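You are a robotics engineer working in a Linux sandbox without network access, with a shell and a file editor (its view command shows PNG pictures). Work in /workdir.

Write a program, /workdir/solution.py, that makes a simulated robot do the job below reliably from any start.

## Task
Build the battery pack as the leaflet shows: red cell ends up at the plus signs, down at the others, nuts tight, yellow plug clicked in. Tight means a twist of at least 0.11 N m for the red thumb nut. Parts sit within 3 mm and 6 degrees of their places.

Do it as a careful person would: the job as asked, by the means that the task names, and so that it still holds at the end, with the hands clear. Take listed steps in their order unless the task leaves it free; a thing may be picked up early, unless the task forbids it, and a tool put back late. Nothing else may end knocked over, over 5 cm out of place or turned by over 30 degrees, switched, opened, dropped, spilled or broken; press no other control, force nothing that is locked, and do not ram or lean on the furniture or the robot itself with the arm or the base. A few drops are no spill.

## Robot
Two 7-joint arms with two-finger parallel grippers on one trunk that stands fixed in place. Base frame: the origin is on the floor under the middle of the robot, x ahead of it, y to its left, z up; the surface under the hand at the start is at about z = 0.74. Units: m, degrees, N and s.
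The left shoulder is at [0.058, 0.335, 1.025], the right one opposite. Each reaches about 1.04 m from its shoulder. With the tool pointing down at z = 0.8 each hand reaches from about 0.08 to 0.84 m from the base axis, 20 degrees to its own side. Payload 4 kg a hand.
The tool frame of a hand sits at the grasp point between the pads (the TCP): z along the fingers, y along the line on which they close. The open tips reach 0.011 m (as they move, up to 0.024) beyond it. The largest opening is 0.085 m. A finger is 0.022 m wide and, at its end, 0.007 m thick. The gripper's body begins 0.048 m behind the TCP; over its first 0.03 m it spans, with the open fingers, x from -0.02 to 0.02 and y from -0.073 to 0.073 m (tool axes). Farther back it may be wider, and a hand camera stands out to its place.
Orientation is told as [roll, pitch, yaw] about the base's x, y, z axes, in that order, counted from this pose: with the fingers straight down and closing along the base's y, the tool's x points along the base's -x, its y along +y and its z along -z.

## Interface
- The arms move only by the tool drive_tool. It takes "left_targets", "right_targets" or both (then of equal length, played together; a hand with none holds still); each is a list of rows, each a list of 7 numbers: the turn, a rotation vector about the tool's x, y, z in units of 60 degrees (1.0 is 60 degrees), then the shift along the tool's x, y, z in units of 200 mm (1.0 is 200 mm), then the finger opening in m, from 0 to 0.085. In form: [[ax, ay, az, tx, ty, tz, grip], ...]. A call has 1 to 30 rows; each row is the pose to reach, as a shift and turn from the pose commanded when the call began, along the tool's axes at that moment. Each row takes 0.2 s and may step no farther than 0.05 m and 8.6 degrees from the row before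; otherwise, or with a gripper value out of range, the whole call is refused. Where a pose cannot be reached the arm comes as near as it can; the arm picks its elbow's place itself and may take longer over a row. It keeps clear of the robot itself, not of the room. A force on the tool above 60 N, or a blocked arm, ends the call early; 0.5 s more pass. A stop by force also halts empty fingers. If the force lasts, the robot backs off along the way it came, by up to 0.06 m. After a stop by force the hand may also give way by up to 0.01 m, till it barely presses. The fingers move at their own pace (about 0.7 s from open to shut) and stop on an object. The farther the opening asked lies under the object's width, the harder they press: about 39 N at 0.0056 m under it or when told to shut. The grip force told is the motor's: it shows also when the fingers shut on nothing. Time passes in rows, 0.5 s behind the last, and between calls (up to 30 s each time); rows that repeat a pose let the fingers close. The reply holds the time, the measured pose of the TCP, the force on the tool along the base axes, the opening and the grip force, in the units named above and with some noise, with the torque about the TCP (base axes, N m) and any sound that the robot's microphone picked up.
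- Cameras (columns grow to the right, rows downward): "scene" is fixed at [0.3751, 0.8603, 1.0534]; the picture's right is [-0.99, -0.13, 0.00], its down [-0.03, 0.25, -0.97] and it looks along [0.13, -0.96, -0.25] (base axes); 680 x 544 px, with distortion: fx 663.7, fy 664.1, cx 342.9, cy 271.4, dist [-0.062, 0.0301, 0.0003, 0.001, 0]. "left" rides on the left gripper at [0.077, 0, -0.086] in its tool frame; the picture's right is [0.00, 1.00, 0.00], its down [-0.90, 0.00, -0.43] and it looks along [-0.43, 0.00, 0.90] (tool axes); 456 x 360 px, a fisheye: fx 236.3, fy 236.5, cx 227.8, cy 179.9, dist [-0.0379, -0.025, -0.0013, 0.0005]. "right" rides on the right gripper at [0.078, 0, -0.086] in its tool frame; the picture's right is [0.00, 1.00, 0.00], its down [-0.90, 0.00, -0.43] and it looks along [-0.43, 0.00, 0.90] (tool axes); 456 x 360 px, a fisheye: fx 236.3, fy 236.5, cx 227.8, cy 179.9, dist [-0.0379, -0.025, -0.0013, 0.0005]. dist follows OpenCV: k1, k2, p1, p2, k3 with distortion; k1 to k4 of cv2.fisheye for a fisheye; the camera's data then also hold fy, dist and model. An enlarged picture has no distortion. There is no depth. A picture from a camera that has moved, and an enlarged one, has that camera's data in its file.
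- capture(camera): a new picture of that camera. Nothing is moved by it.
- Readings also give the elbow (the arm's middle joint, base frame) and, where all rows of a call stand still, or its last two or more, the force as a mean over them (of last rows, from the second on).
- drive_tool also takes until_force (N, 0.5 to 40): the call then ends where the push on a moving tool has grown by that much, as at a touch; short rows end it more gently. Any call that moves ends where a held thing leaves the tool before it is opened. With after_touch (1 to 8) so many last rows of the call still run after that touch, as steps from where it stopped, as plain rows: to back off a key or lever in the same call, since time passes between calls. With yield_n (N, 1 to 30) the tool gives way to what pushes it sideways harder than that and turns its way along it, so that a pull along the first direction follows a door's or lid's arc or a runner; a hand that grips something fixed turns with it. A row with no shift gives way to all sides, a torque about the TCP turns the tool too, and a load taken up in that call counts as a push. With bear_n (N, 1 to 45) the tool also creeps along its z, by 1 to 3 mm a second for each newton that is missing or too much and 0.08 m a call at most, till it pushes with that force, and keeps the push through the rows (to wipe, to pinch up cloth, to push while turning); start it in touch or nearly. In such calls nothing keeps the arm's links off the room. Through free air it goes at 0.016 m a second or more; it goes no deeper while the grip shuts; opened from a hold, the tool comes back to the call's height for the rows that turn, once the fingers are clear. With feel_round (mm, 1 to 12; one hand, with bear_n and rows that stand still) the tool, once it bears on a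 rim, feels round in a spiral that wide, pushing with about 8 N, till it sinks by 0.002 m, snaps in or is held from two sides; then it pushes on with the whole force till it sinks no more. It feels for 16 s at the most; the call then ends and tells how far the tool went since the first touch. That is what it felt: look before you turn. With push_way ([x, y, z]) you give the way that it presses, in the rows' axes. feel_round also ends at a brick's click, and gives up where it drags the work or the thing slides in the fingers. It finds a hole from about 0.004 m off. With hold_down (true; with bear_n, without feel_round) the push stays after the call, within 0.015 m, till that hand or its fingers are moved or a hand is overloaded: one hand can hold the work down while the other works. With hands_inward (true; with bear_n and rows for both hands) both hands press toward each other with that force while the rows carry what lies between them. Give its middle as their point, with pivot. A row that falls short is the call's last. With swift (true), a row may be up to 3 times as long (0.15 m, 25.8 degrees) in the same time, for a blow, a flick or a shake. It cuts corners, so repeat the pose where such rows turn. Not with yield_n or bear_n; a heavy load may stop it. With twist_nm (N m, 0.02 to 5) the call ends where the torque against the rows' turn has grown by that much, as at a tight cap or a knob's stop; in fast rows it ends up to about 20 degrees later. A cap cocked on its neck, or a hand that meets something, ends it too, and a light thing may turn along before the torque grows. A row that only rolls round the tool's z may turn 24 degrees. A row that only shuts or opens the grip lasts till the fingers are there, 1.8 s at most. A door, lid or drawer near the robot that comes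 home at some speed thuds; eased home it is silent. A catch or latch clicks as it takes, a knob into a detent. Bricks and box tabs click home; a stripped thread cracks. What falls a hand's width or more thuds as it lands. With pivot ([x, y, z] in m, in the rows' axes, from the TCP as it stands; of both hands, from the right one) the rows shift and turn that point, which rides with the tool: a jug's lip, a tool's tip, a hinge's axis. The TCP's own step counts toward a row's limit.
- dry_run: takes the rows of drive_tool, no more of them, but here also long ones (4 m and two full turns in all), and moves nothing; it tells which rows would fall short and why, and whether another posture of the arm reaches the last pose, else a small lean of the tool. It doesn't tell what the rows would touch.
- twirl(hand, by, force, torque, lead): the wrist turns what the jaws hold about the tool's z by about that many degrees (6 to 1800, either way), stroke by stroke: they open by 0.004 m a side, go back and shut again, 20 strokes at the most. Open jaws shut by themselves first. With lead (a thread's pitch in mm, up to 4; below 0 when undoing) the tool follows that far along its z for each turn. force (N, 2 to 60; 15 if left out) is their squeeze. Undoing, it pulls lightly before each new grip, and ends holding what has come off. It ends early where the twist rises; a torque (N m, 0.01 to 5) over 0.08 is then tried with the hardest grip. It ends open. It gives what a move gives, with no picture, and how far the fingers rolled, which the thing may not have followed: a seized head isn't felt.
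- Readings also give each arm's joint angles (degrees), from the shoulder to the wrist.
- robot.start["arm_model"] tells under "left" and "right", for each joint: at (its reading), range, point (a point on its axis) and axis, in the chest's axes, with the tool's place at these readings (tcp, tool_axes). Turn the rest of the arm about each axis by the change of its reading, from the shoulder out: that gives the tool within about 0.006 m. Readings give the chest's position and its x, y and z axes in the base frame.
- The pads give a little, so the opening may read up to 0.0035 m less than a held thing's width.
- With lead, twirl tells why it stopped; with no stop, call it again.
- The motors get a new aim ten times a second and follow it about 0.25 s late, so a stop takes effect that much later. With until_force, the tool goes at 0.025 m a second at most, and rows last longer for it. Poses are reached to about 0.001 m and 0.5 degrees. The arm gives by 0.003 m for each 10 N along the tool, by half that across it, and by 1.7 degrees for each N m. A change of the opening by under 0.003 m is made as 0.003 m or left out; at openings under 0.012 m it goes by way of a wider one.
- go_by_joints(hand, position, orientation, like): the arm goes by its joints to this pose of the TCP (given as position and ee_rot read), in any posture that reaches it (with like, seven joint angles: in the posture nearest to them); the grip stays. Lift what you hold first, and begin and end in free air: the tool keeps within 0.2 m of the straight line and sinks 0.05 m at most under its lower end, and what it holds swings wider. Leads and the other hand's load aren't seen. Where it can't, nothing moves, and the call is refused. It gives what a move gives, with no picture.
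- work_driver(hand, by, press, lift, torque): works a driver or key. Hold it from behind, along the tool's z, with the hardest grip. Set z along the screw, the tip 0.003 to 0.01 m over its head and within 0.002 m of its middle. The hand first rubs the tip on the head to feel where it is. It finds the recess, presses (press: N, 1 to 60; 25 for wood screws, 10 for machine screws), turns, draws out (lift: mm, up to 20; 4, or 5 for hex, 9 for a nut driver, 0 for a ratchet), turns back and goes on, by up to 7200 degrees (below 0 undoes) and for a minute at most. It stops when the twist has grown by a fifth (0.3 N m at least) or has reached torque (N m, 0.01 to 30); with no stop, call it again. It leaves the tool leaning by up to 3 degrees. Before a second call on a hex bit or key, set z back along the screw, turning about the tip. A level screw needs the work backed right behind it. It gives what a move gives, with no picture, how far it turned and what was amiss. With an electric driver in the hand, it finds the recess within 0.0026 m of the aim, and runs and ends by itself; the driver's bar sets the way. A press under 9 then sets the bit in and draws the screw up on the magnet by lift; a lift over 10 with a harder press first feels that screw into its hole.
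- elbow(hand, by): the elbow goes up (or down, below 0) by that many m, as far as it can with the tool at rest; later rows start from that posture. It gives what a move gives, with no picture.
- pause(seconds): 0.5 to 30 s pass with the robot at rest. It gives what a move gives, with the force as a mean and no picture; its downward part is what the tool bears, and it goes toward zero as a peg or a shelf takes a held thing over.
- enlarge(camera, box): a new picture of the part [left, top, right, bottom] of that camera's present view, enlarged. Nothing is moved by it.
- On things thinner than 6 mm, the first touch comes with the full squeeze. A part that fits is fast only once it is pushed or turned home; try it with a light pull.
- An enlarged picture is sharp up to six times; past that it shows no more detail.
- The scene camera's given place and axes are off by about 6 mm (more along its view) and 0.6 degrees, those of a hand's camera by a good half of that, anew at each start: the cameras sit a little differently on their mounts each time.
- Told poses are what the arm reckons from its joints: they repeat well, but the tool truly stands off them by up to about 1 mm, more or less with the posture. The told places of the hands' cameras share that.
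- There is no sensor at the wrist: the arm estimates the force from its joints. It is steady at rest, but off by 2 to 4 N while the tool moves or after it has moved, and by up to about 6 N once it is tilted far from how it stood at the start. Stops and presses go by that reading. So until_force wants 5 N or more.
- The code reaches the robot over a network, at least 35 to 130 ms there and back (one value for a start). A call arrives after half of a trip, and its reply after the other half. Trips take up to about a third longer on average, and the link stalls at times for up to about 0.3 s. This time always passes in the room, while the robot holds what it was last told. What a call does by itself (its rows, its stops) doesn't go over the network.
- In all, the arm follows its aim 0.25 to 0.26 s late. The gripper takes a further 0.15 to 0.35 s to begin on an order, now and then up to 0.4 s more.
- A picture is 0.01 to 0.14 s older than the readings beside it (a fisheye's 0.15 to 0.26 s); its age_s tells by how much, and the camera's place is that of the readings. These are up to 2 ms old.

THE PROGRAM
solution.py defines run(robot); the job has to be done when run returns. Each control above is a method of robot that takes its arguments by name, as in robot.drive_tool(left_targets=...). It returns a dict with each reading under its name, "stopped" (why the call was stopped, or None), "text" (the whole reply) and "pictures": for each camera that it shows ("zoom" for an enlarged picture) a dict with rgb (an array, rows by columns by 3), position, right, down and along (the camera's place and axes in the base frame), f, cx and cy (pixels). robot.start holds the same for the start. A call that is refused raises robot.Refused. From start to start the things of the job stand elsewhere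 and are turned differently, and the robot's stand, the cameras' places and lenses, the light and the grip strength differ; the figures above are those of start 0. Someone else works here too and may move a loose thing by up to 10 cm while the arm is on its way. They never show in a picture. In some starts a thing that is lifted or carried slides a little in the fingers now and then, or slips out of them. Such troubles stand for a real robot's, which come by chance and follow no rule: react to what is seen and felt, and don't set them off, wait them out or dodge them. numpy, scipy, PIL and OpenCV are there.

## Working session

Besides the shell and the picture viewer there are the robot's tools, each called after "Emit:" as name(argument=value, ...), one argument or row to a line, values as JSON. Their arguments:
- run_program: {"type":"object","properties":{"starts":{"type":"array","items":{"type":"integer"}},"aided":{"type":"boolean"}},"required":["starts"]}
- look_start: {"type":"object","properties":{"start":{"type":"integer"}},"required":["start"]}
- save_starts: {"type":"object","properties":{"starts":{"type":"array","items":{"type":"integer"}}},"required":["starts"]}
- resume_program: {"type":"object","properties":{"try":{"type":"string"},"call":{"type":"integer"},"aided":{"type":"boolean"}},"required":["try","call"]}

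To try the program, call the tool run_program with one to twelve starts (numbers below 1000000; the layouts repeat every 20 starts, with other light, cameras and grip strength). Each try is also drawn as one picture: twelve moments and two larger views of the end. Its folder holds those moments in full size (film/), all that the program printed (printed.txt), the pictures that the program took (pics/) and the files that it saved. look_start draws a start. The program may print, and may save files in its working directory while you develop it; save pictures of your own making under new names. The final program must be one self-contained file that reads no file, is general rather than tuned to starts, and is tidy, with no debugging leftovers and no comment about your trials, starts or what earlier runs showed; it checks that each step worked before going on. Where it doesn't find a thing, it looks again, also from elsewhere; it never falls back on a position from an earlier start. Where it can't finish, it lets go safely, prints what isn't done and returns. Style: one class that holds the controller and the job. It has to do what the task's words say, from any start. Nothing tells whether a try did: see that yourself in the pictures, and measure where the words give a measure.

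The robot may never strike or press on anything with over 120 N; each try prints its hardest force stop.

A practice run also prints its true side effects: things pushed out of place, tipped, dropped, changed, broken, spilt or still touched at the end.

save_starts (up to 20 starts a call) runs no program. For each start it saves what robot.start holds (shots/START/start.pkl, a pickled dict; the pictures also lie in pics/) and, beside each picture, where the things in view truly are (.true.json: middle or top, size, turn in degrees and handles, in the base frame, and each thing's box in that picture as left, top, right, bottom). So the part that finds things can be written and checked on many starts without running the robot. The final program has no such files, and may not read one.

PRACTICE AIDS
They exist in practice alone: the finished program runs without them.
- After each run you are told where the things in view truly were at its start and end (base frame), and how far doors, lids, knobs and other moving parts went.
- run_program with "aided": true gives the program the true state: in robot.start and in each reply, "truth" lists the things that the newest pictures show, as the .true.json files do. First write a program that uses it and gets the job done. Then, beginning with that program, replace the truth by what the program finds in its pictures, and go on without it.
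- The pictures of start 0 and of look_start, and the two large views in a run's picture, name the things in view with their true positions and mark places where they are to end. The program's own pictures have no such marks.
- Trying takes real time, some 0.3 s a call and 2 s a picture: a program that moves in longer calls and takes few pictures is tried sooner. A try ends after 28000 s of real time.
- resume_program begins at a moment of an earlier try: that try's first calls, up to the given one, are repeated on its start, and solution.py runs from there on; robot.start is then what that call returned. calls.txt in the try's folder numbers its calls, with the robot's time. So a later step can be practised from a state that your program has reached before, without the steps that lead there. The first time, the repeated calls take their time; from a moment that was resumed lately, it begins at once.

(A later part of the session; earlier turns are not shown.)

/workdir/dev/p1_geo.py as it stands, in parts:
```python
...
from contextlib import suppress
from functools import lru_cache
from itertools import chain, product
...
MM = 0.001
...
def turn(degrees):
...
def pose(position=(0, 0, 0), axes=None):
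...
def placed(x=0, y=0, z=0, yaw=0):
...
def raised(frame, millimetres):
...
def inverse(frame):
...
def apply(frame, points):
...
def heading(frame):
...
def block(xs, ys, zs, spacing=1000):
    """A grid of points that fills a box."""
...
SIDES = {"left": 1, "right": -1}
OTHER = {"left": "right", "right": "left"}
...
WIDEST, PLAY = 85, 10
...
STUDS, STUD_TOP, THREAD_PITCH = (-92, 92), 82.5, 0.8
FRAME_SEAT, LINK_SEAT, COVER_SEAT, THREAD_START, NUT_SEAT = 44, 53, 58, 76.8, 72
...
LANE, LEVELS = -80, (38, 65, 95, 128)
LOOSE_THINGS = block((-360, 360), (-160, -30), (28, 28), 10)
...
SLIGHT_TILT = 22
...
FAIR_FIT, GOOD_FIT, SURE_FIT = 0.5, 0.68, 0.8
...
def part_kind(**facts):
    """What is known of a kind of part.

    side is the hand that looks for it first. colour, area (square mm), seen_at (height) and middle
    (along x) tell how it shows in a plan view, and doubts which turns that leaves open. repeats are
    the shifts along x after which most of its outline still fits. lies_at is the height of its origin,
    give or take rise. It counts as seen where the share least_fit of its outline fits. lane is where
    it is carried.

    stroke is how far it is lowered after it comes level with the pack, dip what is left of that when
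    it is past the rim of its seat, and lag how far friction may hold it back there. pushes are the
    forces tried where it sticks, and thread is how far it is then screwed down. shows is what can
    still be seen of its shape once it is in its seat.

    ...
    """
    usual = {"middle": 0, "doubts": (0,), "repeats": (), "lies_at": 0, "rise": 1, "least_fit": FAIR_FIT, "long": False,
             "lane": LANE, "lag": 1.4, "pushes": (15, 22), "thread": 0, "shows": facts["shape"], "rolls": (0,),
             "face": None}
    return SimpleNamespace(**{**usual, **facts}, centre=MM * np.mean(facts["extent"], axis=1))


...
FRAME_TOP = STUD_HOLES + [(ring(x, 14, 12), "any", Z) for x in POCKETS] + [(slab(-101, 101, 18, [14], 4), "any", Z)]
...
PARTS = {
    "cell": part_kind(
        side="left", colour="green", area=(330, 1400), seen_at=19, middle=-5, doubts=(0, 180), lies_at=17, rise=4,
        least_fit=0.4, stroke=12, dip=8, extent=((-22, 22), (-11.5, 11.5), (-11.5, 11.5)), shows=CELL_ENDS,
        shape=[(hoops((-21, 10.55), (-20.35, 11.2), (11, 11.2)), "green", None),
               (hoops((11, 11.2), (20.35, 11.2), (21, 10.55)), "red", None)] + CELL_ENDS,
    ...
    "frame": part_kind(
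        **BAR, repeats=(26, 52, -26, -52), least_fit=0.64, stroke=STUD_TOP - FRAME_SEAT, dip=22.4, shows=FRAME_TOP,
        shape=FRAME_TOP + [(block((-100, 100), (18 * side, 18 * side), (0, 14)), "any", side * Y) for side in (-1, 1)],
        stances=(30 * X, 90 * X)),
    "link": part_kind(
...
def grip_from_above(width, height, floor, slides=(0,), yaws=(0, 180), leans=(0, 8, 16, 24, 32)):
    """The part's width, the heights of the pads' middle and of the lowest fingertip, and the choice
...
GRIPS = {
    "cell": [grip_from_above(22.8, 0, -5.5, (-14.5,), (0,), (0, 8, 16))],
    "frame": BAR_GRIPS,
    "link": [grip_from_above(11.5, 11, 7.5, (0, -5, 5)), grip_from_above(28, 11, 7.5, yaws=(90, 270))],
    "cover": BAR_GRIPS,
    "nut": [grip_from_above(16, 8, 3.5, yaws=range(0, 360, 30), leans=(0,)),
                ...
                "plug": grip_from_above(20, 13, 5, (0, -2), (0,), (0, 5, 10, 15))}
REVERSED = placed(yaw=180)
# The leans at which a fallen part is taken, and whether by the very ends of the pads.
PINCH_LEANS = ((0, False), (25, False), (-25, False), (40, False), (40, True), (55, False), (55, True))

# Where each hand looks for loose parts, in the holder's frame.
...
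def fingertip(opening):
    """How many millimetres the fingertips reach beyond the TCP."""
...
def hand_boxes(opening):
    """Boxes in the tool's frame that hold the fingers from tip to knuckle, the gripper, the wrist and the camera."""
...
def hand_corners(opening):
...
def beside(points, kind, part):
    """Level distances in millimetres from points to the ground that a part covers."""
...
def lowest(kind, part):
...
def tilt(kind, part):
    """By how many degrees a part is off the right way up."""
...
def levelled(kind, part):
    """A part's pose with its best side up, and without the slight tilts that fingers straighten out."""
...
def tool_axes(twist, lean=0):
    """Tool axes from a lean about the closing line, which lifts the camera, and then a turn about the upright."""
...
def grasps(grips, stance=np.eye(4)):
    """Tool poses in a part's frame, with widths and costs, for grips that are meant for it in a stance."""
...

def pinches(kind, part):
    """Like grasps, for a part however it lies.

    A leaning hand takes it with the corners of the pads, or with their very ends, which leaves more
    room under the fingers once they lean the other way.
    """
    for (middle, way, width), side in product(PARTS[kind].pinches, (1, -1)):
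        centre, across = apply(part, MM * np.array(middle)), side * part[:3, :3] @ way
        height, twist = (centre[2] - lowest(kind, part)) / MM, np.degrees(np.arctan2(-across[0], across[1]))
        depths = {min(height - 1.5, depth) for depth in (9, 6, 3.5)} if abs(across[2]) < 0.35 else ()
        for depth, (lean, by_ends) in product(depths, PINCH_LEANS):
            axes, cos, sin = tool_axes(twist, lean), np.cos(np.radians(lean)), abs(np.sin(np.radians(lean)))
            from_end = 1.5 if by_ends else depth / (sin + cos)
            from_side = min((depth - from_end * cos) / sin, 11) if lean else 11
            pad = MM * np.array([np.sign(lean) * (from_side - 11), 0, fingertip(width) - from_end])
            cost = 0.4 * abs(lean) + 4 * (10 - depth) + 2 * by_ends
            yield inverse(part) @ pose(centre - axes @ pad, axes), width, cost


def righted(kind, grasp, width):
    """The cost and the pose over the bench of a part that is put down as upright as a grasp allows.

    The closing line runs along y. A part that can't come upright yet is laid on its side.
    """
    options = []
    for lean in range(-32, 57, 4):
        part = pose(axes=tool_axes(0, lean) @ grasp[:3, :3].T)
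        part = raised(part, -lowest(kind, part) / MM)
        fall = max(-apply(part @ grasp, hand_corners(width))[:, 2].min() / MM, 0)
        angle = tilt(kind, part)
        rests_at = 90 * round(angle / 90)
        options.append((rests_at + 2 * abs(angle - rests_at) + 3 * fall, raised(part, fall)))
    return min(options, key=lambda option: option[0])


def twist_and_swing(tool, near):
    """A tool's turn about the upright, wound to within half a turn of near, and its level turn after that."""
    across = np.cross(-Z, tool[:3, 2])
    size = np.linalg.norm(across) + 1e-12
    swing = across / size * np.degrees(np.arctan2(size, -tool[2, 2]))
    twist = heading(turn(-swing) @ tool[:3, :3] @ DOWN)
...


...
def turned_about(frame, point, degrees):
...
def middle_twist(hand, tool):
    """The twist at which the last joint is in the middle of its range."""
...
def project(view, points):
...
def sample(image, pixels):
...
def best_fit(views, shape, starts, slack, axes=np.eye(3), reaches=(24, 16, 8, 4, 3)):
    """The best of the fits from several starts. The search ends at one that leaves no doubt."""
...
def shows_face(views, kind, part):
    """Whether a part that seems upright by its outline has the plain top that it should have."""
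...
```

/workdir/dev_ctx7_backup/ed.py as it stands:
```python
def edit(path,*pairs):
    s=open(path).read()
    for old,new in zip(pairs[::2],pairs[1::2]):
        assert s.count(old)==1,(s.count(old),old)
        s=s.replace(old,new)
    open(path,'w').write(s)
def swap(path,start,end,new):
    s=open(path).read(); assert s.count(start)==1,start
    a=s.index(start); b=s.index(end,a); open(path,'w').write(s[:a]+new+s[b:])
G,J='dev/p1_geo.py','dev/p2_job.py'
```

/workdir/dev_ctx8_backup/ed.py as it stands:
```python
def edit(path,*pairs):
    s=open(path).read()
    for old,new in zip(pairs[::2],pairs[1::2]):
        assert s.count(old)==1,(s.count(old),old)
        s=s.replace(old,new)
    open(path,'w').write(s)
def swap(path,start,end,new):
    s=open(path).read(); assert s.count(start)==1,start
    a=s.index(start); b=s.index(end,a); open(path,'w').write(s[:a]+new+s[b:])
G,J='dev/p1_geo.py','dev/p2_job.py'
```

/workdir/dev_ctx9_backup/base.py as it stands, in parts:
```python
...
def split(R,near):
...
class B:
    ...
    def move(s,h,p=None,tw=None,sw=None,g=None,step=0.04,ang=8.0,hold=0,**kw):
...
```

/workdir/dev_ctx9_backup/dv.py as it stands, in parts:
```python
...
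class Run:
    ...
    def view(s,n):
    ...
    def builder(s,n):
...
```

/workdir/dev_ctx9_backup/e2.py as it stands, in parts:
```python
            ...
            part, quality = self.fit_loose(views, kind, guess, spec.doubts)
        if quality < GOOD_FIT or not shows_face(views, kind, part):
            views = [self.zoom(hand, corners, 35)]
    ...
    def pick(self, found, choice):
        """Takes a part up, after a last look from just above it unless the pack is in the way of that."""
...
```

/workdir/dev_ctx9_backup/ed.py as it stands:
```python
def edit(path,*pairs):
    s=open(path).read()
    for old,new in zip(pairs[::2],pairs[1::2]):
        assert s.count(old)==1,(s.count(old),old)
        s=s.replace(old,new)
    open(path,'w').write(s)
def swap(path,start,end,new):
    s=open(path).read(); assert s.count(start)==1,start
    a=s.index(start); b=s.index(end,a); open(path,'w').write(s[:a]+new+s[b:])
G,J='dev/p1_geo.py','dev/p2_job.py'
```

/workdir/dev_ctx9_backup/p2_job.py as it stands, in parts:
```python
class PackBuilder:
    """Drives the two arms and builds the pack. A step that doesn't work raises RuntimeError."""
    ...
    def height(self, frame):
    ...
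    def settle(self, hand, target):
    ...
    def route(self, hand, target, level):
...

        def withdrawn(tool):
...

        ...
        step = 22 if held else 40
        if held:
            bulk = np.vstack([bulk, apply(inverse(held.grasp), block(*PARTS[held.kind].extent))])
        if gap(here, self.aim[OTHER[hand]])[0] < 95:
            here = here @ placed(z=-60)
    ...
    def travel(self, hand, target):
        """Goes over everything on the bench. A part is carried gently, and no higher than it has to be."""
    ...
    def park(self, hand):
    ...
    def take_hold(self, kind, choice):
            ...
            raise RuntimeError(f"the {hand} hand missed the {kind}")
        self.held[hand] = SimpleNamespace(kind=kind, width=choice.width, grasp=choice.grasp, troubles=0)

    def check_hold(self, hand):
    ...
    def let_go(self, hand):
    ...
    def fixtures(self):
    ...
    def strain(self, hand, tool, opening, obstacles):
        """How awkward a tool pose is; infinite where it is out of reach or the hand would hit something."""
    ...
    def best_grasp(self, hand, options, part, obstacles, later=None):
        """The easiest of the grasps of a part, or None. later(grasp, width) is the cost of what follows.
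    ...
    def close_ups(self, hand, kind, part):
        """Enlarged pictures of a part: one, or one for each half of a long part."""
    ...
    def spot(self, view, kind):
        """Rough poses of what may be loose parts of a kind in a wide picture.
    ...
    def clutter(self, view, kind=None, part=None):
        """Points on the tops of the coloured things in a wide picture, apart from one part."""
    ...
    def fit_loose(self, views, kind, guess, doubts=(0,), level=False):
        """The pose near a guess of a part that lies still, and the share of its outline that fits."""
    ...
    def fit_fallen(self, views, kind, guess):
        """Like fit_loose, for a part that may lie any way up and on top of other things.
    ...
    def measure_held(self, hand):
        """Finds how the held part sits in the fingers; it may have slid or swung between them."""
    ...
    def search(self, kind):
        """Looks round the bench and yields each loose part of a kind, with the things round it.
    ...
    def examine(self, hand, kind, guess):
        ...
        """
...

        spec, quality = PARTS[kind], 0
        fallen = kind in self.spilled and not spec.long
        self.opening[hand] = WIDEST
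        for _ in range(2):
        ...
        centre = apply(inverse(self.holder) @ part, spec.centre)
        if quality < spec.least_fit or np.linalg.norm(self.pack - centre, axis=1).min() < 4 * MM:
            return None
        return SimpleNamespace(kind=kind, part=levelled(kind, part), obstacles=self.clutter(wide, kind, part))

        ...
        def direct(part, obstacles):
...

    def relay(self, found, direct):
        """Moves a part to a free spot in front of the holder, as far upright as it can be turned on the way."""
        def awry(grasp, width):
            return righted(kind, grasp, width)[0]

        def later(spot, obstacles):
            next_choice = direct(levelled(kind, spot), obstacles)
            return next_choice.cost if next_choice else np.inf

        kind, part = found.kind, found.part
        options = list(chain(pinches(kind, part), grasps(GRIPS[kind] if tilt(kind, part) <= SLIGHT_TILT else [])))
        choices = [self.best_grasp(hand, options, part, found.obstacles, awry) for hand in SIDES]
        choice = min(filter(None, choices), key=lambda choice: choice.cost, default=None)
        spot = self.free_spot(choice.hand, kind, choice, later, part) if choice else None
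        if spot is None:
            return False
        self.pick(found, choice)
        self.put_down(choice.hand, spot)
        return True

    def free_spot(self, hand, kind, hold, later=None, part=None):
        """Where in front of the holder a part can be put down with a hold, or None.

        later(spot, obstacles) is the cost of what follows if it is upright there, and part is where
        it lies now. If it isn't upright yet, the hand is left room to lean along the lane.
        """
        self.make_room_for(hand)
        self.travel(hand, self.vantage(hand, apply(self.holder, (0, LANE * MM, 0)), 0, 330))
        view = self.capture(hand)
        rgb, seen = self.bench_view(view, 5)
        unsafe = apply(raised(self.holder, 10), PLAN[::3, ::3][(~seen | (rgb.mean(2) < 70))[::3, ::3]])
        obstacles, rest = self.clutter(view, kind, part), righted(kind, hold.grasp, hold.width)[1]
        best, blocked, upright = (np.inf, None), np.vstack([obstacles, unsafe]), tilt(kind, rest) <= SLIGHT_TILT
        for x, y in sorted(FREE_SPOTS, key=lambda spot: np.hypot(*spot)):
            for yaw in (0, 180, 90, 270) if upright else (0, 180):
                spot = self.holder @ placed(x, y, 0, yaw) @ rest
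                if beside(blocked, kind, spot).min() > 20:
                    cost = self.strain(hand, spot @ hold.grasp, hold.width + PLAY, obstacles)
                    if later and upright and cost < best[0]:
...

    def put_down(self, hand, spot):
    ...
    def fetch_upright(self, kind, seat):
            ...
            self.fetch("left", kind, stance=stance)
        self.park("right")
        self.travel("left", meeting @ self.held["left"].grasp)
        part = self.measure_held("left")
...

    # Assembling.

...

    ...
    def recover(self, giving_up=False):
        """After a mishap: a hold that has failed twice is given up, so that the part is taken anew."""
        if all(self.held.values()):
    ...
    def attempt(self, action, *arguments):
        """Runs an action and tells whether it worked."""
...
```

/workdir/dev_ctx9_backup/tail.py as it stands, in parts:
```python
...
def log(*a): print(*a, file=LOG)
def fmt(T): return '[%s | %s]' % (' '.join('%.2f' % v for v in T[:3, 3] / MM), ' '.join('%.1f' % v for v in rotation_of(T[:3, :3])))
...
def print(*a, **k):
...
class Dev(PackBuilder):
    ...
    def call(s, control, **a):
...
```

View /workdir/dev/m.png

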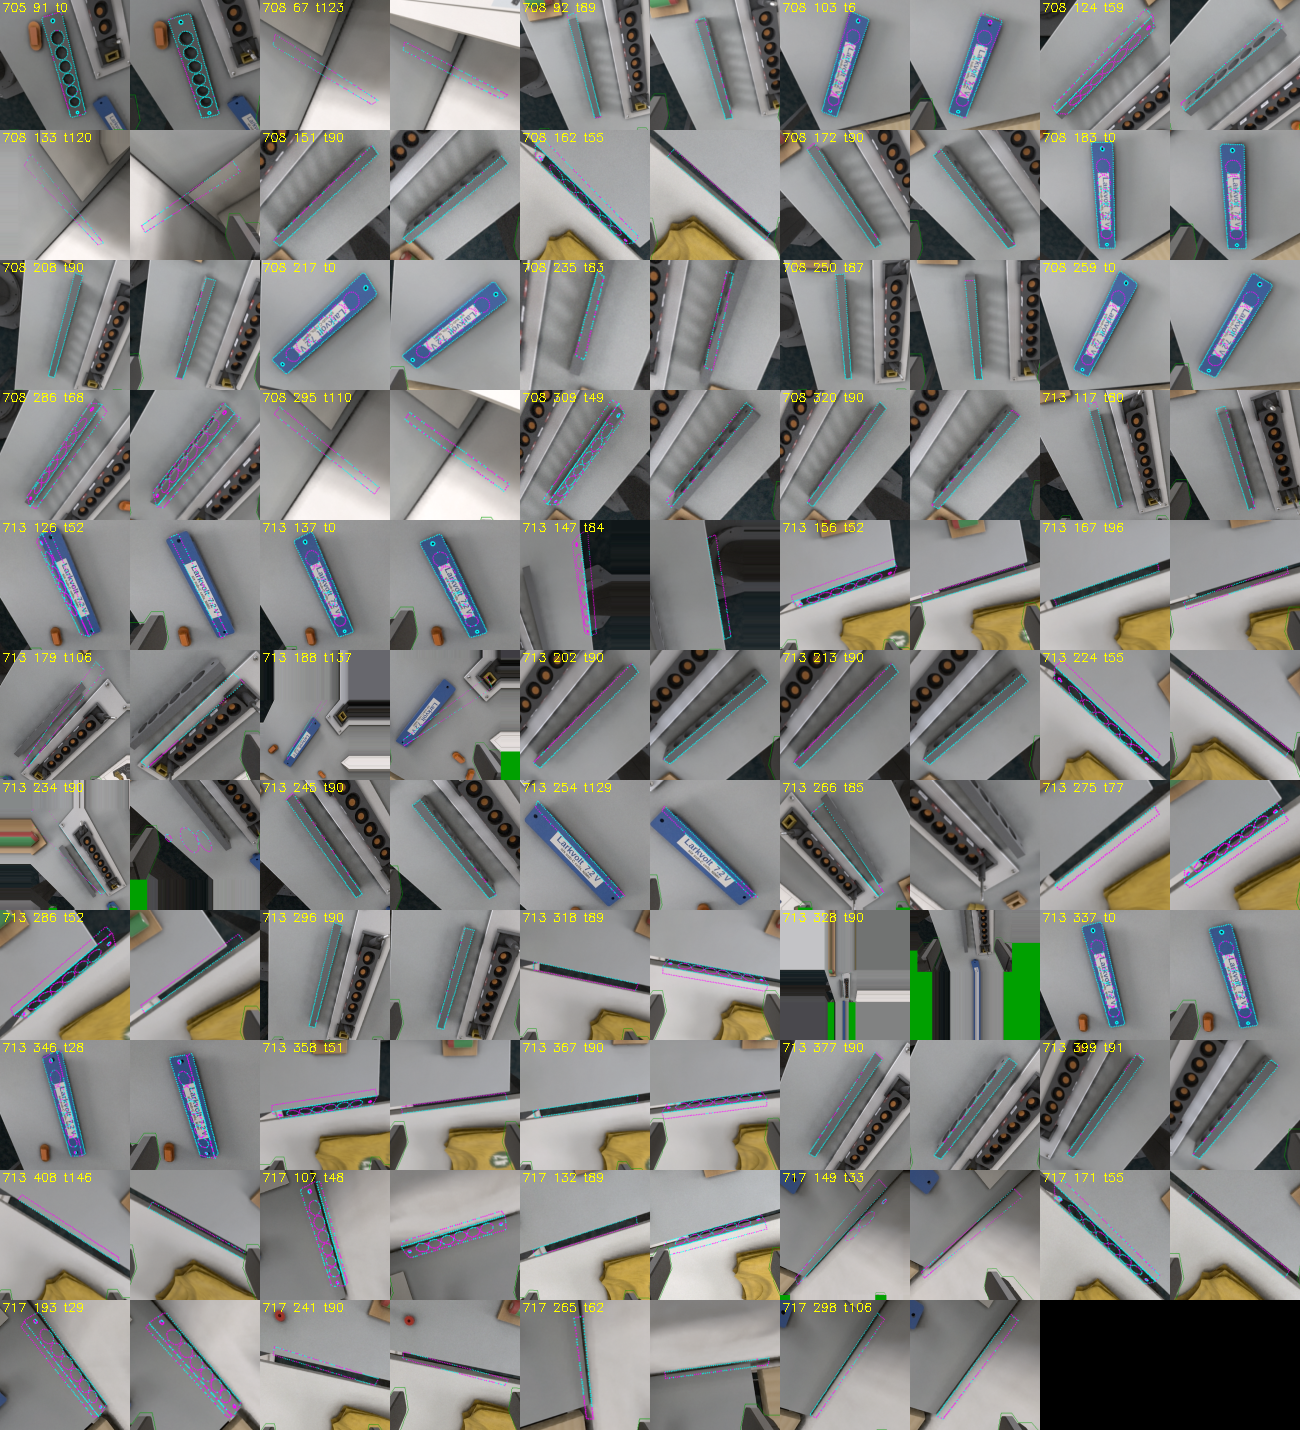

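```bash
cd /workdir && export OMP_NUM_THREADS=1 && cat > dev/t_fr.py <<'E'
import sys,re,time; sys.path.insert(0,'dev')
from dv import *
from multiprocessing import Pool
kind=sys.argv[2]
def cases(pat):
    for d in sorted(sum((glob.glob('runs/'+p) for p in pat.split(',')),[])):
        L=open(d+'/log.txt').read()
        for a,b in dict.fromkeys(re.findall(r'fit_fallen %s \[(\d+), (\d+)\]'%kind,L)): yield d[5:8]+':'+d[14:],int(a),int(b)
def one(c):
    cv2.setNumThreads(1)
    run,a,bb=c; r=Run(run); b=r.builder(a); b.spilled={kind}; b.fitted=[]
    w=max(n for n in r.views if n<a and r.views[n].get('model')=='fisheye'); V=[r.view(a),r.view(bb)]
    G=b.spot(r.view(w),kind)
    if not G: return '%s %d none'%(run[4:],a)
    g=min(G,key=lambda g:np.linalg.norm(project(V[0],g[:3,3])-228))
    q1=0
    if a-1 in r.views and r.views[a-1].get('model')!='fisheye': q1=b.fit_loose([r.view(a-1)],kind,g)[1]
    T,q=b.fit_fallen(V,kind,g)
    col=np.median(np.vstack([sample(v['smooth'],project(v,apply(T,block((-95,95),(-15,15),(7,7),5)))[None])[0] for v in V]),axis=0)
    return '%s %d %.2f q%.2f t%.0f low%.0f c%s %s'%(run[4:],a,q1,q,tilt(kind,T),(lowest(kind,T)-b.holder[2,3])/MM,','.join('%.0f'%x for x in apply(inverse(b.holder)@T,PARTS[kind].centre)/MM),','.join('%.0f'%x for x in col))
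R=Pool(2).map(one,list(cases(sys.argv[1])),1)
print('\n'.join(R))
E
time python3 dev/t_fr.py '020_*' frame > /tmp/fr.txt; sort -k4 -r /tmp/fr.txt | head -36
```

```text
708 250 0.49 q0.98 t87 low-5 c9,-103,23 81,82,85
713 296 0.48 q0.95 t90 low-0 c-2,-78,18 71,71,73
708 208 0.52 q0.94 t90 low0 c8,-104,18 80,81,84
708 172 0.47 q0.93 t90 low0 c7,-104,18 79,80,84
713 245 0.56 q0.92 t90 low0 c-3,-78,18 66,67,69
713 266 0.36 q0.90 t85 low34 c-18,-69,104 70,69,68
705 91 0.67 q0.90 t0 low0 c112,-93,7 50,50,51
713 399 0.55 q0.89 t91 low3 c-0,-77,23 66,67,70
713 328 0.45 q0.89 t90 low204 c-2,-53,222 94,93,99
708 92 0.49 q0.89 t89 low3 c3,-103,22 87,88,92
708 320 0.60 q0.88 t90 low0 c8,-104,18 80,81,84
713 202 0.47 q0.88 t90 low0 c-2,-78,18 68,68,71
708 151 0.61 q0.88 t90 low-0 c8,-104,18 80,80,83
713 117 0.49 q0.88 t80 low1 c-11,-80,23 70,70,72
713 213 0.51 q0.85 t90 low0 c-2,-79,18 63,63,66
713 377 0.44 q0.84 t90 low-0 c-2,-78,18 73,74,77
713 254 0.47 q0.74 t129 low-23 c276,-23,2 84,84,91
713 137 0.49 q0.74 t0 low0 c279,-48,7 37,59,108
713 337 0.47 q0.74 t0 low-0 c279,-48,7 39,63,115
708 217 0.59 q0.73 t0 low0 c365,-96,7 46,73,132
708 259 0.46 q0.72 t0 low-0 c365,-96,7 48,74,131
717 241 0.68 q0.71 t90 low-0 c-496,10,18 67,65,62
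708 183 0.44 q0.71 t0 low0 c365,-96,7 47,72,126
717 265 0.49 q0.70 t62 low-41 c435,353,-21 67,66,64
708 162 0.46 q0.70 t55 low34 c-496,-46,53 80,78,75
717 171 0.42 q0.67 t55 low23 c-499,-22,42 71,69,66
708 309 0.60 q0.65 t49 low5 c10,-102,23 74,74,76
713 167 0.56 q0.64 t96 low-36 c-507,-45,-1 22,27,28
717 298 0.53 q0.64 t106 low13 c357,326,37 65,62,60
713 346 0.68 q0.63 t28 low-9 c280,-50,6 41,60,106
708 124 0.46 q0.62 t59 low-2 c5,-108,18 82,84,87
708 103 0.45 q0.61 t6 low-13 c364,-94,3 45,69,124
717 132 0.43 q0.59 t89 low17 c-499,-22,36 61,58,56
708 235 0.52 q0.58 t83 low-143 c-12,-104,-58 79,79,81
713 234 0.56 q0.57 t90 low65 c-12,-49,146 88,88,88
713 367 0.56 q0.57 t90 low13 c-502,-4,32 53,51,49
real	3m1.637s
user	5m52.448s
sys	0m1.066s
```

```bash
cd /workdir && export OMP_NUM_THREADS=1 && for w in examine pick measure_held; do echo $w; grep -h "fit $w frame" runs/01[2489]*/log.txt runs/02[01]*/log.txt | grep -o " q [01]\.[0-9]*" | awk '$2>0.62{print $2}' | sort -n | uniq -c | awk '{printf "%s:%s ",$2,$1}'; echo; done; time python3 dev/t_fr.py '019_*' frame > /tmp/fr2.txt; sort -k4 -r /tmp/fr2.txt | head -16; grep -h "TRUE grey" runs/019_start60[09]/log.txt runs/019_start616/log.txt
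```

```text
examine
0.63:3 0.66:1 0.67:2 0.69:2 0.71:2 0.72:1 0.75:1 0.79:1 0.80:1 0.81:1 0.82:4 0.83:6 0.84:3 0.85:3 0.86:5 0.87:9 0.88:10 0.89:8 0.90:11 0.91:12 0.92:3 0.93:5 0.94:8 0.95:6 0.96:4 0.97:2 0.98:6 0.99:2 
pick
0.67:1 0.68:1 0.75:1 0.84:2 0.85:1 0.86:2 0.87:1 0.88:7 0.89:9 0.90:13 0.91:17 0.92:12 0.93:14 0.94:15 0.95:5 0.96:4 0.98:1 
measure_held
0.68:1 0.73:2 0.76:1 0.82:1 0.85:3 0.86:1 0.87:8 0.88:2 0.89:5 0.90:13 0.91:18 0.92:11 0.93:4 0.94:1 
609 400 0.00 q0.97 t0 low-0 c230,-109,7 54,54,56
604 482 0.00 q0.96 t0 low-0 c-3,-92,7 55,56,58
606 446 0.00 q0.95 t0 low-0 c167,-111,7 65,66,68
603 448 0.00 q0.92 t0 low-0 c343,-140,7 56,57,59
615 398 0.00 q0.89 t4 low-1 c-6,-112,12 64,65,68
612 468 0.00 q0.89 t0 low-0 c83,-102,7 63,63,65
601 461 0.00 q0.85 t0 low-0 c14,-114,7 81,82,85
600 533 0.00 q0.75 t159 low-39 c-534,-82,-14 151,148,146
600 422 0.00 q0.74 t0 low0 c299,-1,7 44,63,108
616 608 0.00 q0.68 t91 low-2 c-48,58,66 101,101,100
616 503 0.00 q0.68 t7 low-4 c81,-126,12 69,70,72
600 523 0.00 q0.67 t86 low19 c-499,-121,38 25,29,29
600 371 0.00 q0.64 t0 low0 c80,-112,7 63,63,64
600 361 0.00 q0.63 t0 low-0 c80,-112,7 62,62,62
600 443 0.00 q0.61 t72 low25 c-483,-106,51 51,49,47
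616 493 0.00 q0.61 t33 low-21 c58,-130,6 68,69,71
   TRUE grey cell frame [ 131. -104.    6.] yaw 9 tilt 0 [0.74, 0.754]
   TRUE grey cell frame [ 229. -109.    7.] yaw -1 tilt 0 [0.74, 0.754]
   TRUE grey cell frame [ 157. -105.    7.] yaw 15 tilt 0 [0.74, 0.754]
real	1m22.178s
user	2m41.415s
sys	0m0.573s
```

```bash
cd /workdir && export OMP_NUM_THREADS=1 && python3 - <<'E'
import sys; sys.path.insert(0,'dev')
from ed import *
edit(G,'''    give or take rise. It counts as seen where the share least_fit of its outline fits. lane is where
    it is carried.
''','''    give or take rise. It counts as seen where the share least_fit of its outline fits; telling it from
    other things takes proof more. lane is where it is carried.
''',
'''    usual = {"middle": 0, "doubts": (0,), "repeats": (), "lies_at": 0, "rise": 1, "least_fit": FAIR_FIT, "long": False,
             "lane": LANE, "lag": 1.4, "pushes": (15, 22), "thread": 0, "shows": facts["shape"], "rolls": (0,),
             "face": None}''',
'''    usual = {"middle": 0, "doubts": (0,), "repeats": (), "lies_at": 0, "rise": 1, "least_fit": FAIR_FIT, "proof": 0,
             "long": False, "lane": LANE, "lag": 1.4, "pushes": (15, 22), "thread": 0, "shows": facts["shape"],
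             "rolls": (0,), "face": None}''',
'''least_fit=0.64, stroke=STUD_TOP - FRAME_SEAT, dip=22.4, shows=FRAME_TOP,''','''least_fit=0.64, proof=0.13, stroke=STUD_TOP - FRAME_SEAT, dip=22.4,''',
'''        stances=(30 * X, 90 * X)),''','''        shows=FRAME_TOP, stances=(30 * X, 90 * X)),''',
'''REVERSED = placed(yaw=180)
''','''REVERSED = placed(yaw=180)
# How a hand takes over a long part that the other has picked up on edge or upside down.
TURNING_GRIP = grip_from_above(36, 9, 4, (0, -25, 25, -50, 50), leans=(0, 20, 40))
''')
swap(G,'def pinches(kind, part):','def twist_and_swing','''def pinches(kind, part):
    """Like grasps, for a part however it lies.

    A leaning hand takes it with the corners of the pads, or with their very ends, which leaves more
    room under the fingers once they lean the other way. The closing line stays level unless the part
    slopes by more than the fingers straighten out.
    """
    floor = lowest(kind, part)
    for (middle, way, width), side in product(PARTS[kind].pinches, (1, -1)):
        centre, across = apply(part, MM * np.array(middle)), side * part[:3, :3] @ way
        twist, slope = np.degrees([np.arctan2(-across[0], across[1]), np.arctan2(across[2], np.hypot(*across[:2]))])
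        roll = slope - np.clip(slope, -20, 20)
        room = (centre[2] - floor) / MM - 1.5 - (width / 2 + 13) * abs(np.sin(np.radians(roll)))
        depths = {min(room, depth) for depth in (9, 6, 3.5)} if abs(slope) < 47 and room > 2 else ()
        for depth, (lean, by_ends) in product(depths, PINCH_LEANS):
            axes = turn(twist * Z) @ turn(roll * X) @ tool_axes(0, lean)
            cos, sin = np.cos(np.radians(lean)), abs(np.sin(np.radians(lean)))
            from_end = 1.5 if by_ends else depth / (sin + cos)
            from_side = min((depth - from_end * cos) / sin, 11) if lean else 11
            pad = MM * np.array([np.sign(lean) * (from_side - 11), 0, fingertip(width) - from_end])
            cost = 0.4 * abs(lean) + 2 * abs(roll) + 4 * (10 - depth) + 2 * by_ends + 0.05 * abs(middle[0])
            yield inverse(part) @ pose(centre - axes @ pad, axes), width, cost


def righted(kind, grasp, width):
    """The cost and the pose over the bench of a part that is put down as upright as a grasp allows.

    The closing line runs along y. A part that can't come upright yet is laid on its side, and a long
    one is never stood on its end.
    """
    options = []
    for lean in range(-32, 57, 1 if PARTS[kind].long else 4):
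        part = pose(axes=tool_axes(0, lean) @ grasp[:3, :3].T)
        part = raised(part, -lowest(kind, part) / MM)
        fall = max(-apply(part @ grasp, hand_corners(width))[:, 2].min() / MM, 0)
        angle = tilt(kind, part)
        rests_at = 90 * round(angle / 90)
        cost = rests_at + 2 * abs(angle - rests_at) + 3 * fall + 500 * PARTS[kind].long * abs(part[2, 0])
        options.append((cost, raised(part, fall)))
    return min(options, key=lambda option: option[0])


def needs_both_hands(kind, grasp):
    """Whether a long part can't be put down upright with a grasp, but the other hand can take it by its top."""
    return PARTS[kind].long and -0.4 < grasp[2, 2] < 0.79


''')
edit(J,'''        if quality < GOOD_FIT or not shows_face(views, kind, part):''','''        if quality < max(GOOD_FIT, enough) or not shows_face(views, kind, part):''',
'''        fallen = kind in self.spilled and not spec.long
''','''        fallen, enough = kind in self.spilled and not spec.long, spec.least_fit + spec.proof
''',
'''        if quality < spec.least_fit or np.linalg.norm(self.pack - centre, axis=1).min() < 4 * MM:
            return None''',
'''        if quality < enough or not 0 < centre[2] < 0.1 or np.linalg.norm(self.pack - centre, axis=1).min() < 4 * MM:
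            return None''')
swap(J,'    def relay(self, found, direct):','    def free_spot(','''    def relay(self, found, direct):
        """Moves a part to a free spot in front of the holder, as far upright as it can be turned on the way."""
        def awry(grasp, width):
            return 45 if needs_both_hands(kind, grasp) else righted(kind, grasp, width)[0]

        def later(spot, obstacles):
            next_choice = direct(levelled(kind, spot), obstacles)
            return next_choice.cost if next_choice else np.inf

        kind, part = found.kind, found.part
        options = list(chain(pinches(kind, part), grasps(GRIPS[kind] if tilt(kind, part) <= SLIGHT_TILT else [])))
        choices = [self.best_grasp(hand, options, part, found.obstacles, awry) for hand in SIDES]
        first = last = min(filter(None, choices), key=lambda choice: choice.cost, default=None)
        if first and needs_both_hands(kind, first.grasp):
            meeting, last = self.plan_turning(kind, first)
        spot = self.free_spot(last.hand, kind, last, later, part) if last else None
        if spot is None:
            return False
        self.pick(found, first)
        self.held[first.hand].chances = 0
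        if last is not first:
            self.hand_over(meeting, last)
        self.put_down(last.hand, spot)
        return True

    def plan_turning(self, kind, choice):
        """Where one hand offers a long part with its top towards the other, and the other's grasp."""
        spec, side, grasp = PARTS[kind], SIDES[choice.hand], choice.grasp
        twist = 90 - 90 * side - np.degrees(np.arctan2(grasp[2, 1], -grasp[2, 0]))
        axes = turn(-50 * side * Y) @ tool_axes(twist) @ grasp[:3, :3].T
        meeting = self.holder @ placed(0, spec.lane, 135) @ pose(axes=axes) @ pose(-spec.centre)
        giver = np.vstack([block(*box, 6) for box in hand_boxes(choice.width + PLAY)[:-2]])
        obstacles = [self.fixtures(), apply(self.holder, LOOSE_THINGS), apply(meeting @ grasp, giver),
                     apply(meeting, block(*spec.extent, 6))]
        return meeting, self.best_grasp(OTHER[choice.hand], grasps([TURNING_GRIP]), meeting, np.vstack(obstacles),
                                        lambda *hold: righted(kind, *hold)[0])

''')
edit(J,'''        obstacles, rest = self.clutter(view, kind, part), righted(kind, hold.grasp, hold.width)[1]
''','''        unsafe = unsafe if part is None else unsafe[beside(unsafe, kind, part) > 10]
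        obstacles, rest = self.clutter(view, kind, part), righted(kind, hold.grasp, hold.width)[1]
''',
'grasp=choice.grasp, troubles=0)','grasp=choice.grasp, chances=1)',
'''            if held:
                held.troubles += 1
                if held.troubles > 1 or giving_up:''','''            if held:
                held.chances -= 1
                if held.chances < 0 or giving_up:''',
'"""After a mishap: a hold that has failed twice is given up, so that the part is taken anew."""','"""After a mishap: a hold that has had its chances is given up, so that the part is taken anew."""')
swap(J,'''        self.park("right")
        self.travel("left", meeting''','    # Assembling.','''        self.hand_over(meeting, taking)

    def hand_over(self, meeting, taking):
        """One hand holds a part out at the meeting place, and the other takes it."""
        taker, giver = taking.hand, OTHER[taking.hand]
        held = self.held[giver]
        self.park(taker)
        self.travel(giver, meeting @ held.grasp)
        part = self.measure_held(giver)
        self.opening[taker] = taking.width + 18
        self.travel(taker, part @ taking.grasp @ placed(z=-70))
        self.move(taker, part @ taking.grasp @ placed(z=-35), rest=3)
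        starts = (raised(part, rise) for rise in (0, 3, -3, -7))
        part, quality = best_fit(self.close_ups(taker, held.kind, part), PARTS[held.kind].shape, starts, [2] * 6)
        self.check_hold(giver)
        if quality < PARTS[held.kind].least_fit:
            raise RuntimeError(f"the {taker} hand doesn't see the offered {held.kind}")
        target = part @ taking.grasp
        self.settle(taker, target @ placed(z=-22))
        if self.move(taker, target, step=4, until_force=10):
            raise RuntimeError(f"the {taker} hand met something on its way to the offered {held.kind}")
        self.check_hold(giver)
        self.take_hold(held.kind, taking)
        self.held[taker].chances = held.chances
        self.let_go(giver)
        self.park(giver)

''')
E
cat > dev/t_turn.py <<'E'
import sys,time; sys.path.insert(0,'dev')
from dv import *
for run in ('021:806','021:804','021:809'):
  r=Run(run); n=max(r.views); b=r.builder(n); b.bumps=[]; b.misses=[]
  for kind,roll,yaw in (('cover',180,0),('cover',90,0),('cover',-90,60),('frame',35,0),('frame',55,0),('cover',150,0)):
    P=b.holder@placed(0,-90,0,yaw)@pose(axes=turn(roll*X)); P=raised(P,(b.holder[2,3]-lowest(kind,P))/MM)
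    opts=list(pinches(kind,P))
    for hand in SIDES:
        t=time.time()
        c=b.best_grasp(hand,opts,P,b.fixtures(),lambda g,w:45 if needs_both_hands(kind,g) else righted(kind,g,w)[0])
        if not c: print(kind,roll,hand,None); continue
        s='%s %s %d %s c%.0f w%d x%.0f'%(run[4:],kind,roll,hand[0],c.cost,c.width,c.grasp[0,3]/MM)
        if needs_both_hands(kind,c.grasp):
            m,k=b.plan_turning(kind,c); g=m@c.grasp; s+=' giver tw%.0f strain %.0f z%.0f'%(twist_and_swing(g,middle_twist(hand,g))[0]-middle_twist(hand,g),b.strain(hand,g,c.width,b.fixtures()),b.height(g))
            if k: g=m@k.grasp; s+=' | taker c%.0f x%.0f tw%.0f dir %s z%.0f'%(k.cost,k.grasp[0,3]/MM,twist_and_swing(g,middle_twist(k.hand,g))[0]-middle_twist(k.hand,g),g[:3,2],b.height(g))
        else: s+=' righted %.0f'%righted(kind,c.grasp,c.width)[0]
        print(s,'%.1fs'%(time.time()-t))
E
python3 dev/t_turn.py
```

```text
806 cover 180 l c90 w36 x-7 giver tw116 strain 2 z142 | taker c7 x25 tw74 dir [-0.11  0.99 -0.  ] z110 0.8s
806 cover 180 r c90 w36 x7 giver tw-115 strain 1 z142 | taker c7 x-25 tw-75 dir [ 0.11 -0.99 -0.  ] z110 0.7s
806 cover 90 l c49 w14 x0 giver tw27 strain 0 z145 | taker c9 x-50 tw-32 dir [-0.07  0.64 -0.77] z150 0.4s
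806 cover 90 r c49 w14 x0 giver tw-26 strain 0 z145 | taker c9 x-50 tw30 dir [ 0.07 -0.64 -0.77] z150 0.3s
806 cover -90 l c49 w14 x0 giver tw-153 strain 11 z145 | taker c9 x-50 tw-29 dir [-0.07  0.64 -0.77] z150 0.3s
806 cover -90 r c49 w14 x0 giver tw154 strain 14 z145 | taker c9 x-50 tw34 dir [ 0.07 -0.64 -0.77] z150 0.3s
806 frame 35 l c84 w36 x0 righted 40 1.2s
806 frame 35 r c84 w36 x0 righted 40 1.2s
806 frame 55 l c95 w14 x0 giver tw27 strain 0 z145 | taker c9 x-50 tw-44 dir [-0.04  0.34 -0.94] z154 0.5s
806 frame 55 r c95 w14 x0 giver tw-26 strain 0 z145 | taker c9 x-50 tw42 dir [ 0.04 -0.34 -0.94] z154 0.4s
806 cover 150 l c101 w36 x-76 giver tw90 strain 0 z203 | taker c4 x0 tw86 dir [-0.11  0.95 -0.3 ] z141 1.0s
806 cover 150 r c101 w36 x76 giver tw-89 strain 0 z203 | taker c4 x0 tw94 dir [ 0.11 -0.95 -0.3 ] z141 0.9s
804 cover 180 l c90 w36 x-7 giver tw115 strain 2 z142 | taker c7 x25 tw69 dir [ 0.1   0.99 -0.  ] z110 0.8s
804 cover 180 r c90 w36 x7 giver tw-126 strain 3 z142 | taker c7 x-25 tw-78 dir [-0.1  -0.99 -0.  ] z110 0.8s
804 cover 90 l c49 w14 x-0 giver tw26 strain 0 z145 | taker c9 x50 tw-40 dir [ 0.07  0.64 -0.77] z150 0.4s
804 cover 90 r c49 w14 x-0 giver tw-37 strain 0 z145 | taker c9 x-50 tw30 dir [-0.07 -0.64 -0.77] z150 0.4s
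804 cover -90 l c49 w14 x-0 giver tw-154 strain 13 z145 | taker c9 x-50 tw-40 dir [ 0.07  0.64 -0.77] z150 0.3s
804 cover -90 r c49 w14 x-0 giver tw143 strain 4 z145 | taker c9 x-50 tw35 dir [-0.07 -0.64 -0.77] z150 0.5s
804 frame 35 l c84 w36 x-0 righted 40 1.2s
804 frame 35 r c84 w36 x-0 righted 40 0.7s
804 frame 55 l c106 w14 x-78 giver tw1 strain 0 z174 | taker c4 x0 tw71 dir [ 0.05  0.48 -0.88] z153 0.7s
804 frame 55 r c106 w14 x78 giver tw-12 strain inf z174 | taker c4 x0 tw97 dir [-0.05 -0.48 -0.88] z153 0.6s
804 cover 150 l c101 w36 x-76 giver tw89 strain 0 z203 | taker c7 x25 tw81 dir [ 0.1   0.95 -0.3 ] z118 0.6s
804 cover 150 r c101 w36 x76 giver tw-100 strain 0 z203 | taker c4 x0 tw91 dir [-0.1  -0.95 -0.3 ] z141 0.6s
809 cover 180 l c90 w36 x-7 giver tw108 strain 1 z142 | taker c7 x25 tw70 dir [ 0.12  0.99 -0.  ] z110 0.6s
809 cover 180 r c90 w36 x7 giver tw-118 strain 2 z142 | taker c7 x-25 tw-79 dir [-0.12 -0.99 -0.  ] z110 0.6s
809 cover 90 l c49 w14 x0 giver tw19 strain 0 z145 | taker c9 x50 tw-32 dir [ 0.08  0.64 -0.77] z150 0.3s
809 cover 90 r c49 w14 x0 giver tw-29 strain 0 z145 | taker c9 x-50 tw22 dir [-0.08 -0.64 -0.77] z150 0.3s
809 cover -90 l c49 w14 x0 giver tw-161 strain 29 z145 | taker c9 x-50 tw-32 dir [ 0.08  0.64 -0.77] z150 0.2s
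809 cover -90 r c49 w14 x0 giver tw151 strain 7 z145 | taker c9 x-50 tw23 dir [-0.08 -0.64 -0.77] z150 0.3s
809 frame 35 l c84 w36 x0 righted 40 1.4s
809 frame 35 r c84 w36 x0 righted 40 1.2s
809 frame 55 l c106 w14 x-78 giver tw-3 strain 0 z174 | taker c4 x0 tw85 dir [ 0.06  0.48 -0.88] z153 0.3s
809 frame 55 r c106 w14 x78 giver tw-8 strain 0 z174 | taker c4 x0 tw84 dir [-0.06 -0.48 -0.88] z153 0.4s
809 cover 150 l c101 w36 x-76 giver tw83 strain 0 z203 | taker c4 x0 tw81 dir [ 0.11  0.95 -0.3 ] z141 0.4s
809 cover 150 r c101 w36 x76 giver tw-93 strain 0 z203 | taker c4 x0 tw89 dir [-0.11 -0.95 -0.3 ] z141 0.4s
```

```bash
cd /workdir && export OMP_NUM_THREADS=1 && python3 - <<'E'
import sys; sys.path.insert(0,'dev')
from ed import *
swap(J,'    def relay(self, found, direct):','    def free_spot(','''    def relay(self, found, direct):
        """Moves a part to a free spot in front of the holder, as far upright as it can be turned on the way."""
        def awry(hand, grasp, width):
            if needs_both_hands(kind, grasp):
                return 45 + self.strain(hand, self.offering(hand, kind, grasp) @ grasp, width, self.leaflet)
            return righted(kind, grasp, width)[0]

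        def later(spot, obstacles):
            next_choice = direct(levelled(kind, spot), obstacles)
            return next_choice.cost if next_choice else np.inf

        kind, part = found.kind, found.part
        options = list(chain(pinches(kind, part), grasps(GRIPS[kind] if tilt(kind, part) <= SLIGHT_TILT else [])))
        choices = [self.best_grasp(hand, options, part, found.obstacles, partial(awry, hand)) for hand in SIDES]
        first = last = min(filter(None, choices), key=lambda choice: choice.cost, default=None)
        if first and needs_both_hands(kind, first.grasp):
            last = self.second_grasp(kind, first)
        spot = self.free_spot(last.hand, kind, last, later, part) if last else None
        if spot is None:
            return False
        self.pick(found, first)
        self.held[first.hand].chances = 0
        if last is not first:
            self.hand_over(self.offering(first.hand, kind, first.grasp), last)
        self.put_down(last.hand, spot)
        return True

    def offering(self, hand, kind, grasp):
        """Where a hand holds a long part out with its top towards the other hand."""
        spec, side = PARTS[kind], SIDES[hand]
        twist = 90 - 90 * side - np.degrees(np.arctan2(grasp[2, 1], -grasp[2, 0]))
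        axes = turn(-50 * side * Y) @ tool_axes(twist) @ grasp[:3, :3].T
        return self.holder @ placed(0, spec.lane, 135) @ pose(axes=axes) @ pose(-spec.centre)

    def second_grasp(self, kind, first):
        """The grasp by which the other hand takes over a long part that is held out to it, or None."""
        def later(grasp, width):
            return righted(kind, grasp, width)[0] + 60 * (1 + (meeting @ grasp)[2, 2])

        meeting = self.offering(first.hand, kind, first.grasp)
        giver = np.vstack([block(*box, 6) for box in hand_boxes(first.width + PLAY)[:-2]])
        obstacles = np.vstack([self.fixtures(), apply(self.holder, LOOSE_THINGS), apply(meeting @ first.grasp, giver),
                               apply(meeting, block(*PARTS[kind].extent, 6))])
        return self.best_grasp(OTHER[first.hand], grasps([TURNING_GRIP]), meeting, obstacles, later)

''')
edit(G,'from functools import lru_cache','from functools import lru_cache, partial')
edit('dev/t_turn.py','m,k=b.plan_turning(kind,c)','m,k=b.offering(hand,kind,c.grasp),b.second_grasp(kind,c)','45 if needs','45+b.strain(hand,b.offering(hand,kind,g)@g,w,b.leaflet) if needs',"('021:806','021:804','021:809')","('021:804',)")
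E
python3 dev/t_turn.py
cat > dev/exp_turn.py <<'E'

import random
NAMES = {'frame': 'grey cell frame', 'cover': 'blue pack cover'}
Dev0 = Dev
class Dev(Dev0):
    kind = None
    def steps(s): return [x for x in PackBuilder.steps(s) if x[0] in NAMES]
    def tell(s):
        r = s.call('capture', camera='scene'); s.views[s.n] = {'gains': 1, 'hands': []}
        for t in r.get('truth') or []:
            if t['name'] == NAMES[s.kind]: log('   TRUE', t['name'], (apply(inverse(s.holder), t['centre']) / MM).round(), 'yaw', round(t['yaw'] - heading(s.holder)), 'tilt', t.get('tilt'), t.get('foot_top_z'))
    def upset(s, kind):
        roll = random.choice([90, -90] + [180] * 4 * (kind == 'cover')); c = PARTS[kind].centre
        F = pose(c) @ pose(axes=turn(roll * X)) @ pose(-c) @ placed(z=11 * (roll != 180))
        found = next(s.search(kind)); opts = list(grasps([grip_from_above(36, 9, 4, (0,), leans=(40 if roll == 180 else 0,))]))
        cs = [s.best_grasp(h, [o for o in opts if o[0][2, 0] > -0.1], found.part, found.obstacles, lambda g, w: s.strain(h, s.offering(h, kind, inverse(F) @ g) @ inverse(F) @ g, w, s.leaflet)) for h in SIDES]
        first = min(filter(None, cs), key=lambda c: c.cost); fake = SimpleNamespace(hand=first.hand, grasp=inverse(F) @ first.grasp, width=36)
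        ext = PARTS[kind].extent
        if roll != 180: PARTS[kind].extent = (ext[0], (-7, 7), (-22, 14))
        last = s.second_grasp(kind, fake); PARTS[kind].extent = ext
        meeting = s.offering(first.hand, kind, fake.grasp) @ inverse(F)
        last.grasp = F @ last.grasp; last.width = 36 if roll == 180 else 14
        spot = s.free_spot(last.hand, kind, last, None, found.part)
        spot = turned_about(spot, spot[:3, 3], random.uniform(-8, 8) * Z)
        log('UPSET', kind, roll, fmt(inverse(s.holder) @ spot))
        s.pick(found, first); s.hand_over(meeting, last); s.put_down(last.hand, spot); s.park(last.hand); s.tell()
    def relay(s, found, direct):
        try: return super().relay(found, direct)
        finally: s.tell()
    def complete(s, kind, seat):
        s.kind = kind
        try: s.upset(kind)
        except Exception as e:
            print('upset failed', repr(e)); s.attempt(s.recover, True)
        ok = super().complete(kind, seat)
        if not ok: print('FAILED', kind); s.attempt(s.recover, True)
        return True
VARIATIONS = VARIATIONS[:5]
E
python3 dev/build.py && python3 dev/fake.py 3 0.1 2>&1 | tail -5; python3 dev/build.py exp=turn; tail -25 dev/tail.py | cut -c1-200
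```

```text
804 cover 180 l c91 w36 x-7 giver tw115 strain 2 z142 | taker c54 x-41 tw-125 dir [ 0.08  0.76 -0.64] z177 1.0s
804 cover 180 r c92 w36 x7 giver tw-126 strain 3 z142 | taker c53 x41 tw115 dir [-0.08 -0.76 -0.64] z177 1.0s
804 cover 90 l c49 w14 x-0 giver tw26 strain 0 z145 | taker c23 x50 tw-40 dir [ 0.07  0.64 -0.77] z150 0.5s
804 cover 90 r c49 w14 x-0 giver tw-37 strain 0 z145 | taker c23 x-50 tw30 dir [-0.07 -0.64 -0.77] z150 0.5s
804 cover -90 l c60 w14 x-60 giver tw25 strain 0 z145 | taker c18 x0 tw-44 dir [ 0.07  0.64 -0.77] z150 0.4s
804 cover -90 r c49 w14 x-0 giver tw-37 strain 0 z145 | taker c23 x-50 tw35 dir [-0.07 -0.64 -0.77] z150 0.5s
804 frame 35 l c84 w36 x-0 righted 40 1.2s
804 frame 35 r c84 w36 x-0 righted 40 0.6s
804 frame 55 l c106 w14 x-78 giver tw1 strain 0 z174 | taker c11 x0 tw71 dir [ 0.05  0.48 -0.88] z153 0.7s
frame 55 right None
804 cover 150 l c101 w36 x-76 giver tw89 strain 0 z203 | taker c42 x-16 tw-137 dir [ 0.2   0.53 -0.83] z157 0.8s
804 cover 150 r c101 w36 x76 giver tw-100 strain 0 z203 | taker c40 x7 tw-76 dir [-0.  -0.8 -0.6] z149 0.9s
Trouble: the cover slipped out of the right hand.
Trouble: the nut doesn't find its way into its seat.
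   put nut l w 16 tilt 0 gap 0.0 [  0. -75.];Trouble: the plug isn't seen in its seat.
The pack is built.
seed 2 calls 768 rows 5371 x 0.701 cpu 24
        return r
    def push_home(s, hand, goal):
        try: super().push_home(hand, goal)
        finally:
            if s.held[hand]: log('   short %.2f' % (s.height(s.held_part(hand)) - s.height(goal)), 'snapped', s.snapped)
    def find_at_seat(s, *a):
        r = super().find_at_seat(*a); log('   seated', r[1]); return r
    def complete(s, kind, seat):
        s.states[s.n] = pickle.dumps(dict(aim=s.aim, opening=s.opening, held=s.held, holder=s.holder, leaflet=s.leaflet, pack=s.pack, plus=s.plus, cams={h: (c.correction, c.gains, c.mount, {k: (v if k
        log('=== STEP', kind, fmt(seat), 'after call', s.n, 't %.0f cpu %.0f' % (s.readings['t'], time.process_time())); return super().complete(kind, seat)
    def prepare(s):
        s.first = 0
        if not RESUME: return super().prepare()
        st = pickle.loads(RESUME[1]); s.n = RESUME[0]; s.first = st['index']; s.plus = st.get('plus', [True, False] * 3); s.wound = set()
        for k in ('aim', 'opening', 'held', 'holder', 'leaflet', 'pack'): setattr(s, k, st[k])
        for h, (c, g, m, lens) in st['cams'].items(): s.cameras[h] = SimpleNamespace(correction=c, gains=g, mount=m, lens={**lens, 'rgb': np.zeros(lens['rgb'])})
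    def steps(s): return super().steps()[s.first:STOP]
def run(robot):
    if RESUME:
        lens = dict(position=np.zeros(3), right=X, down=Y, along=Z)
        robot.start['pictures'] = {h: lens for h in SIDES}
    d = Dev(robot)
    try: d.build()
    except Exception: log(traceback.format_exc()); raise
    finally: pickle.dump((d.views, d.fits, d.states), open('dev.pkl', 'wb'))
```

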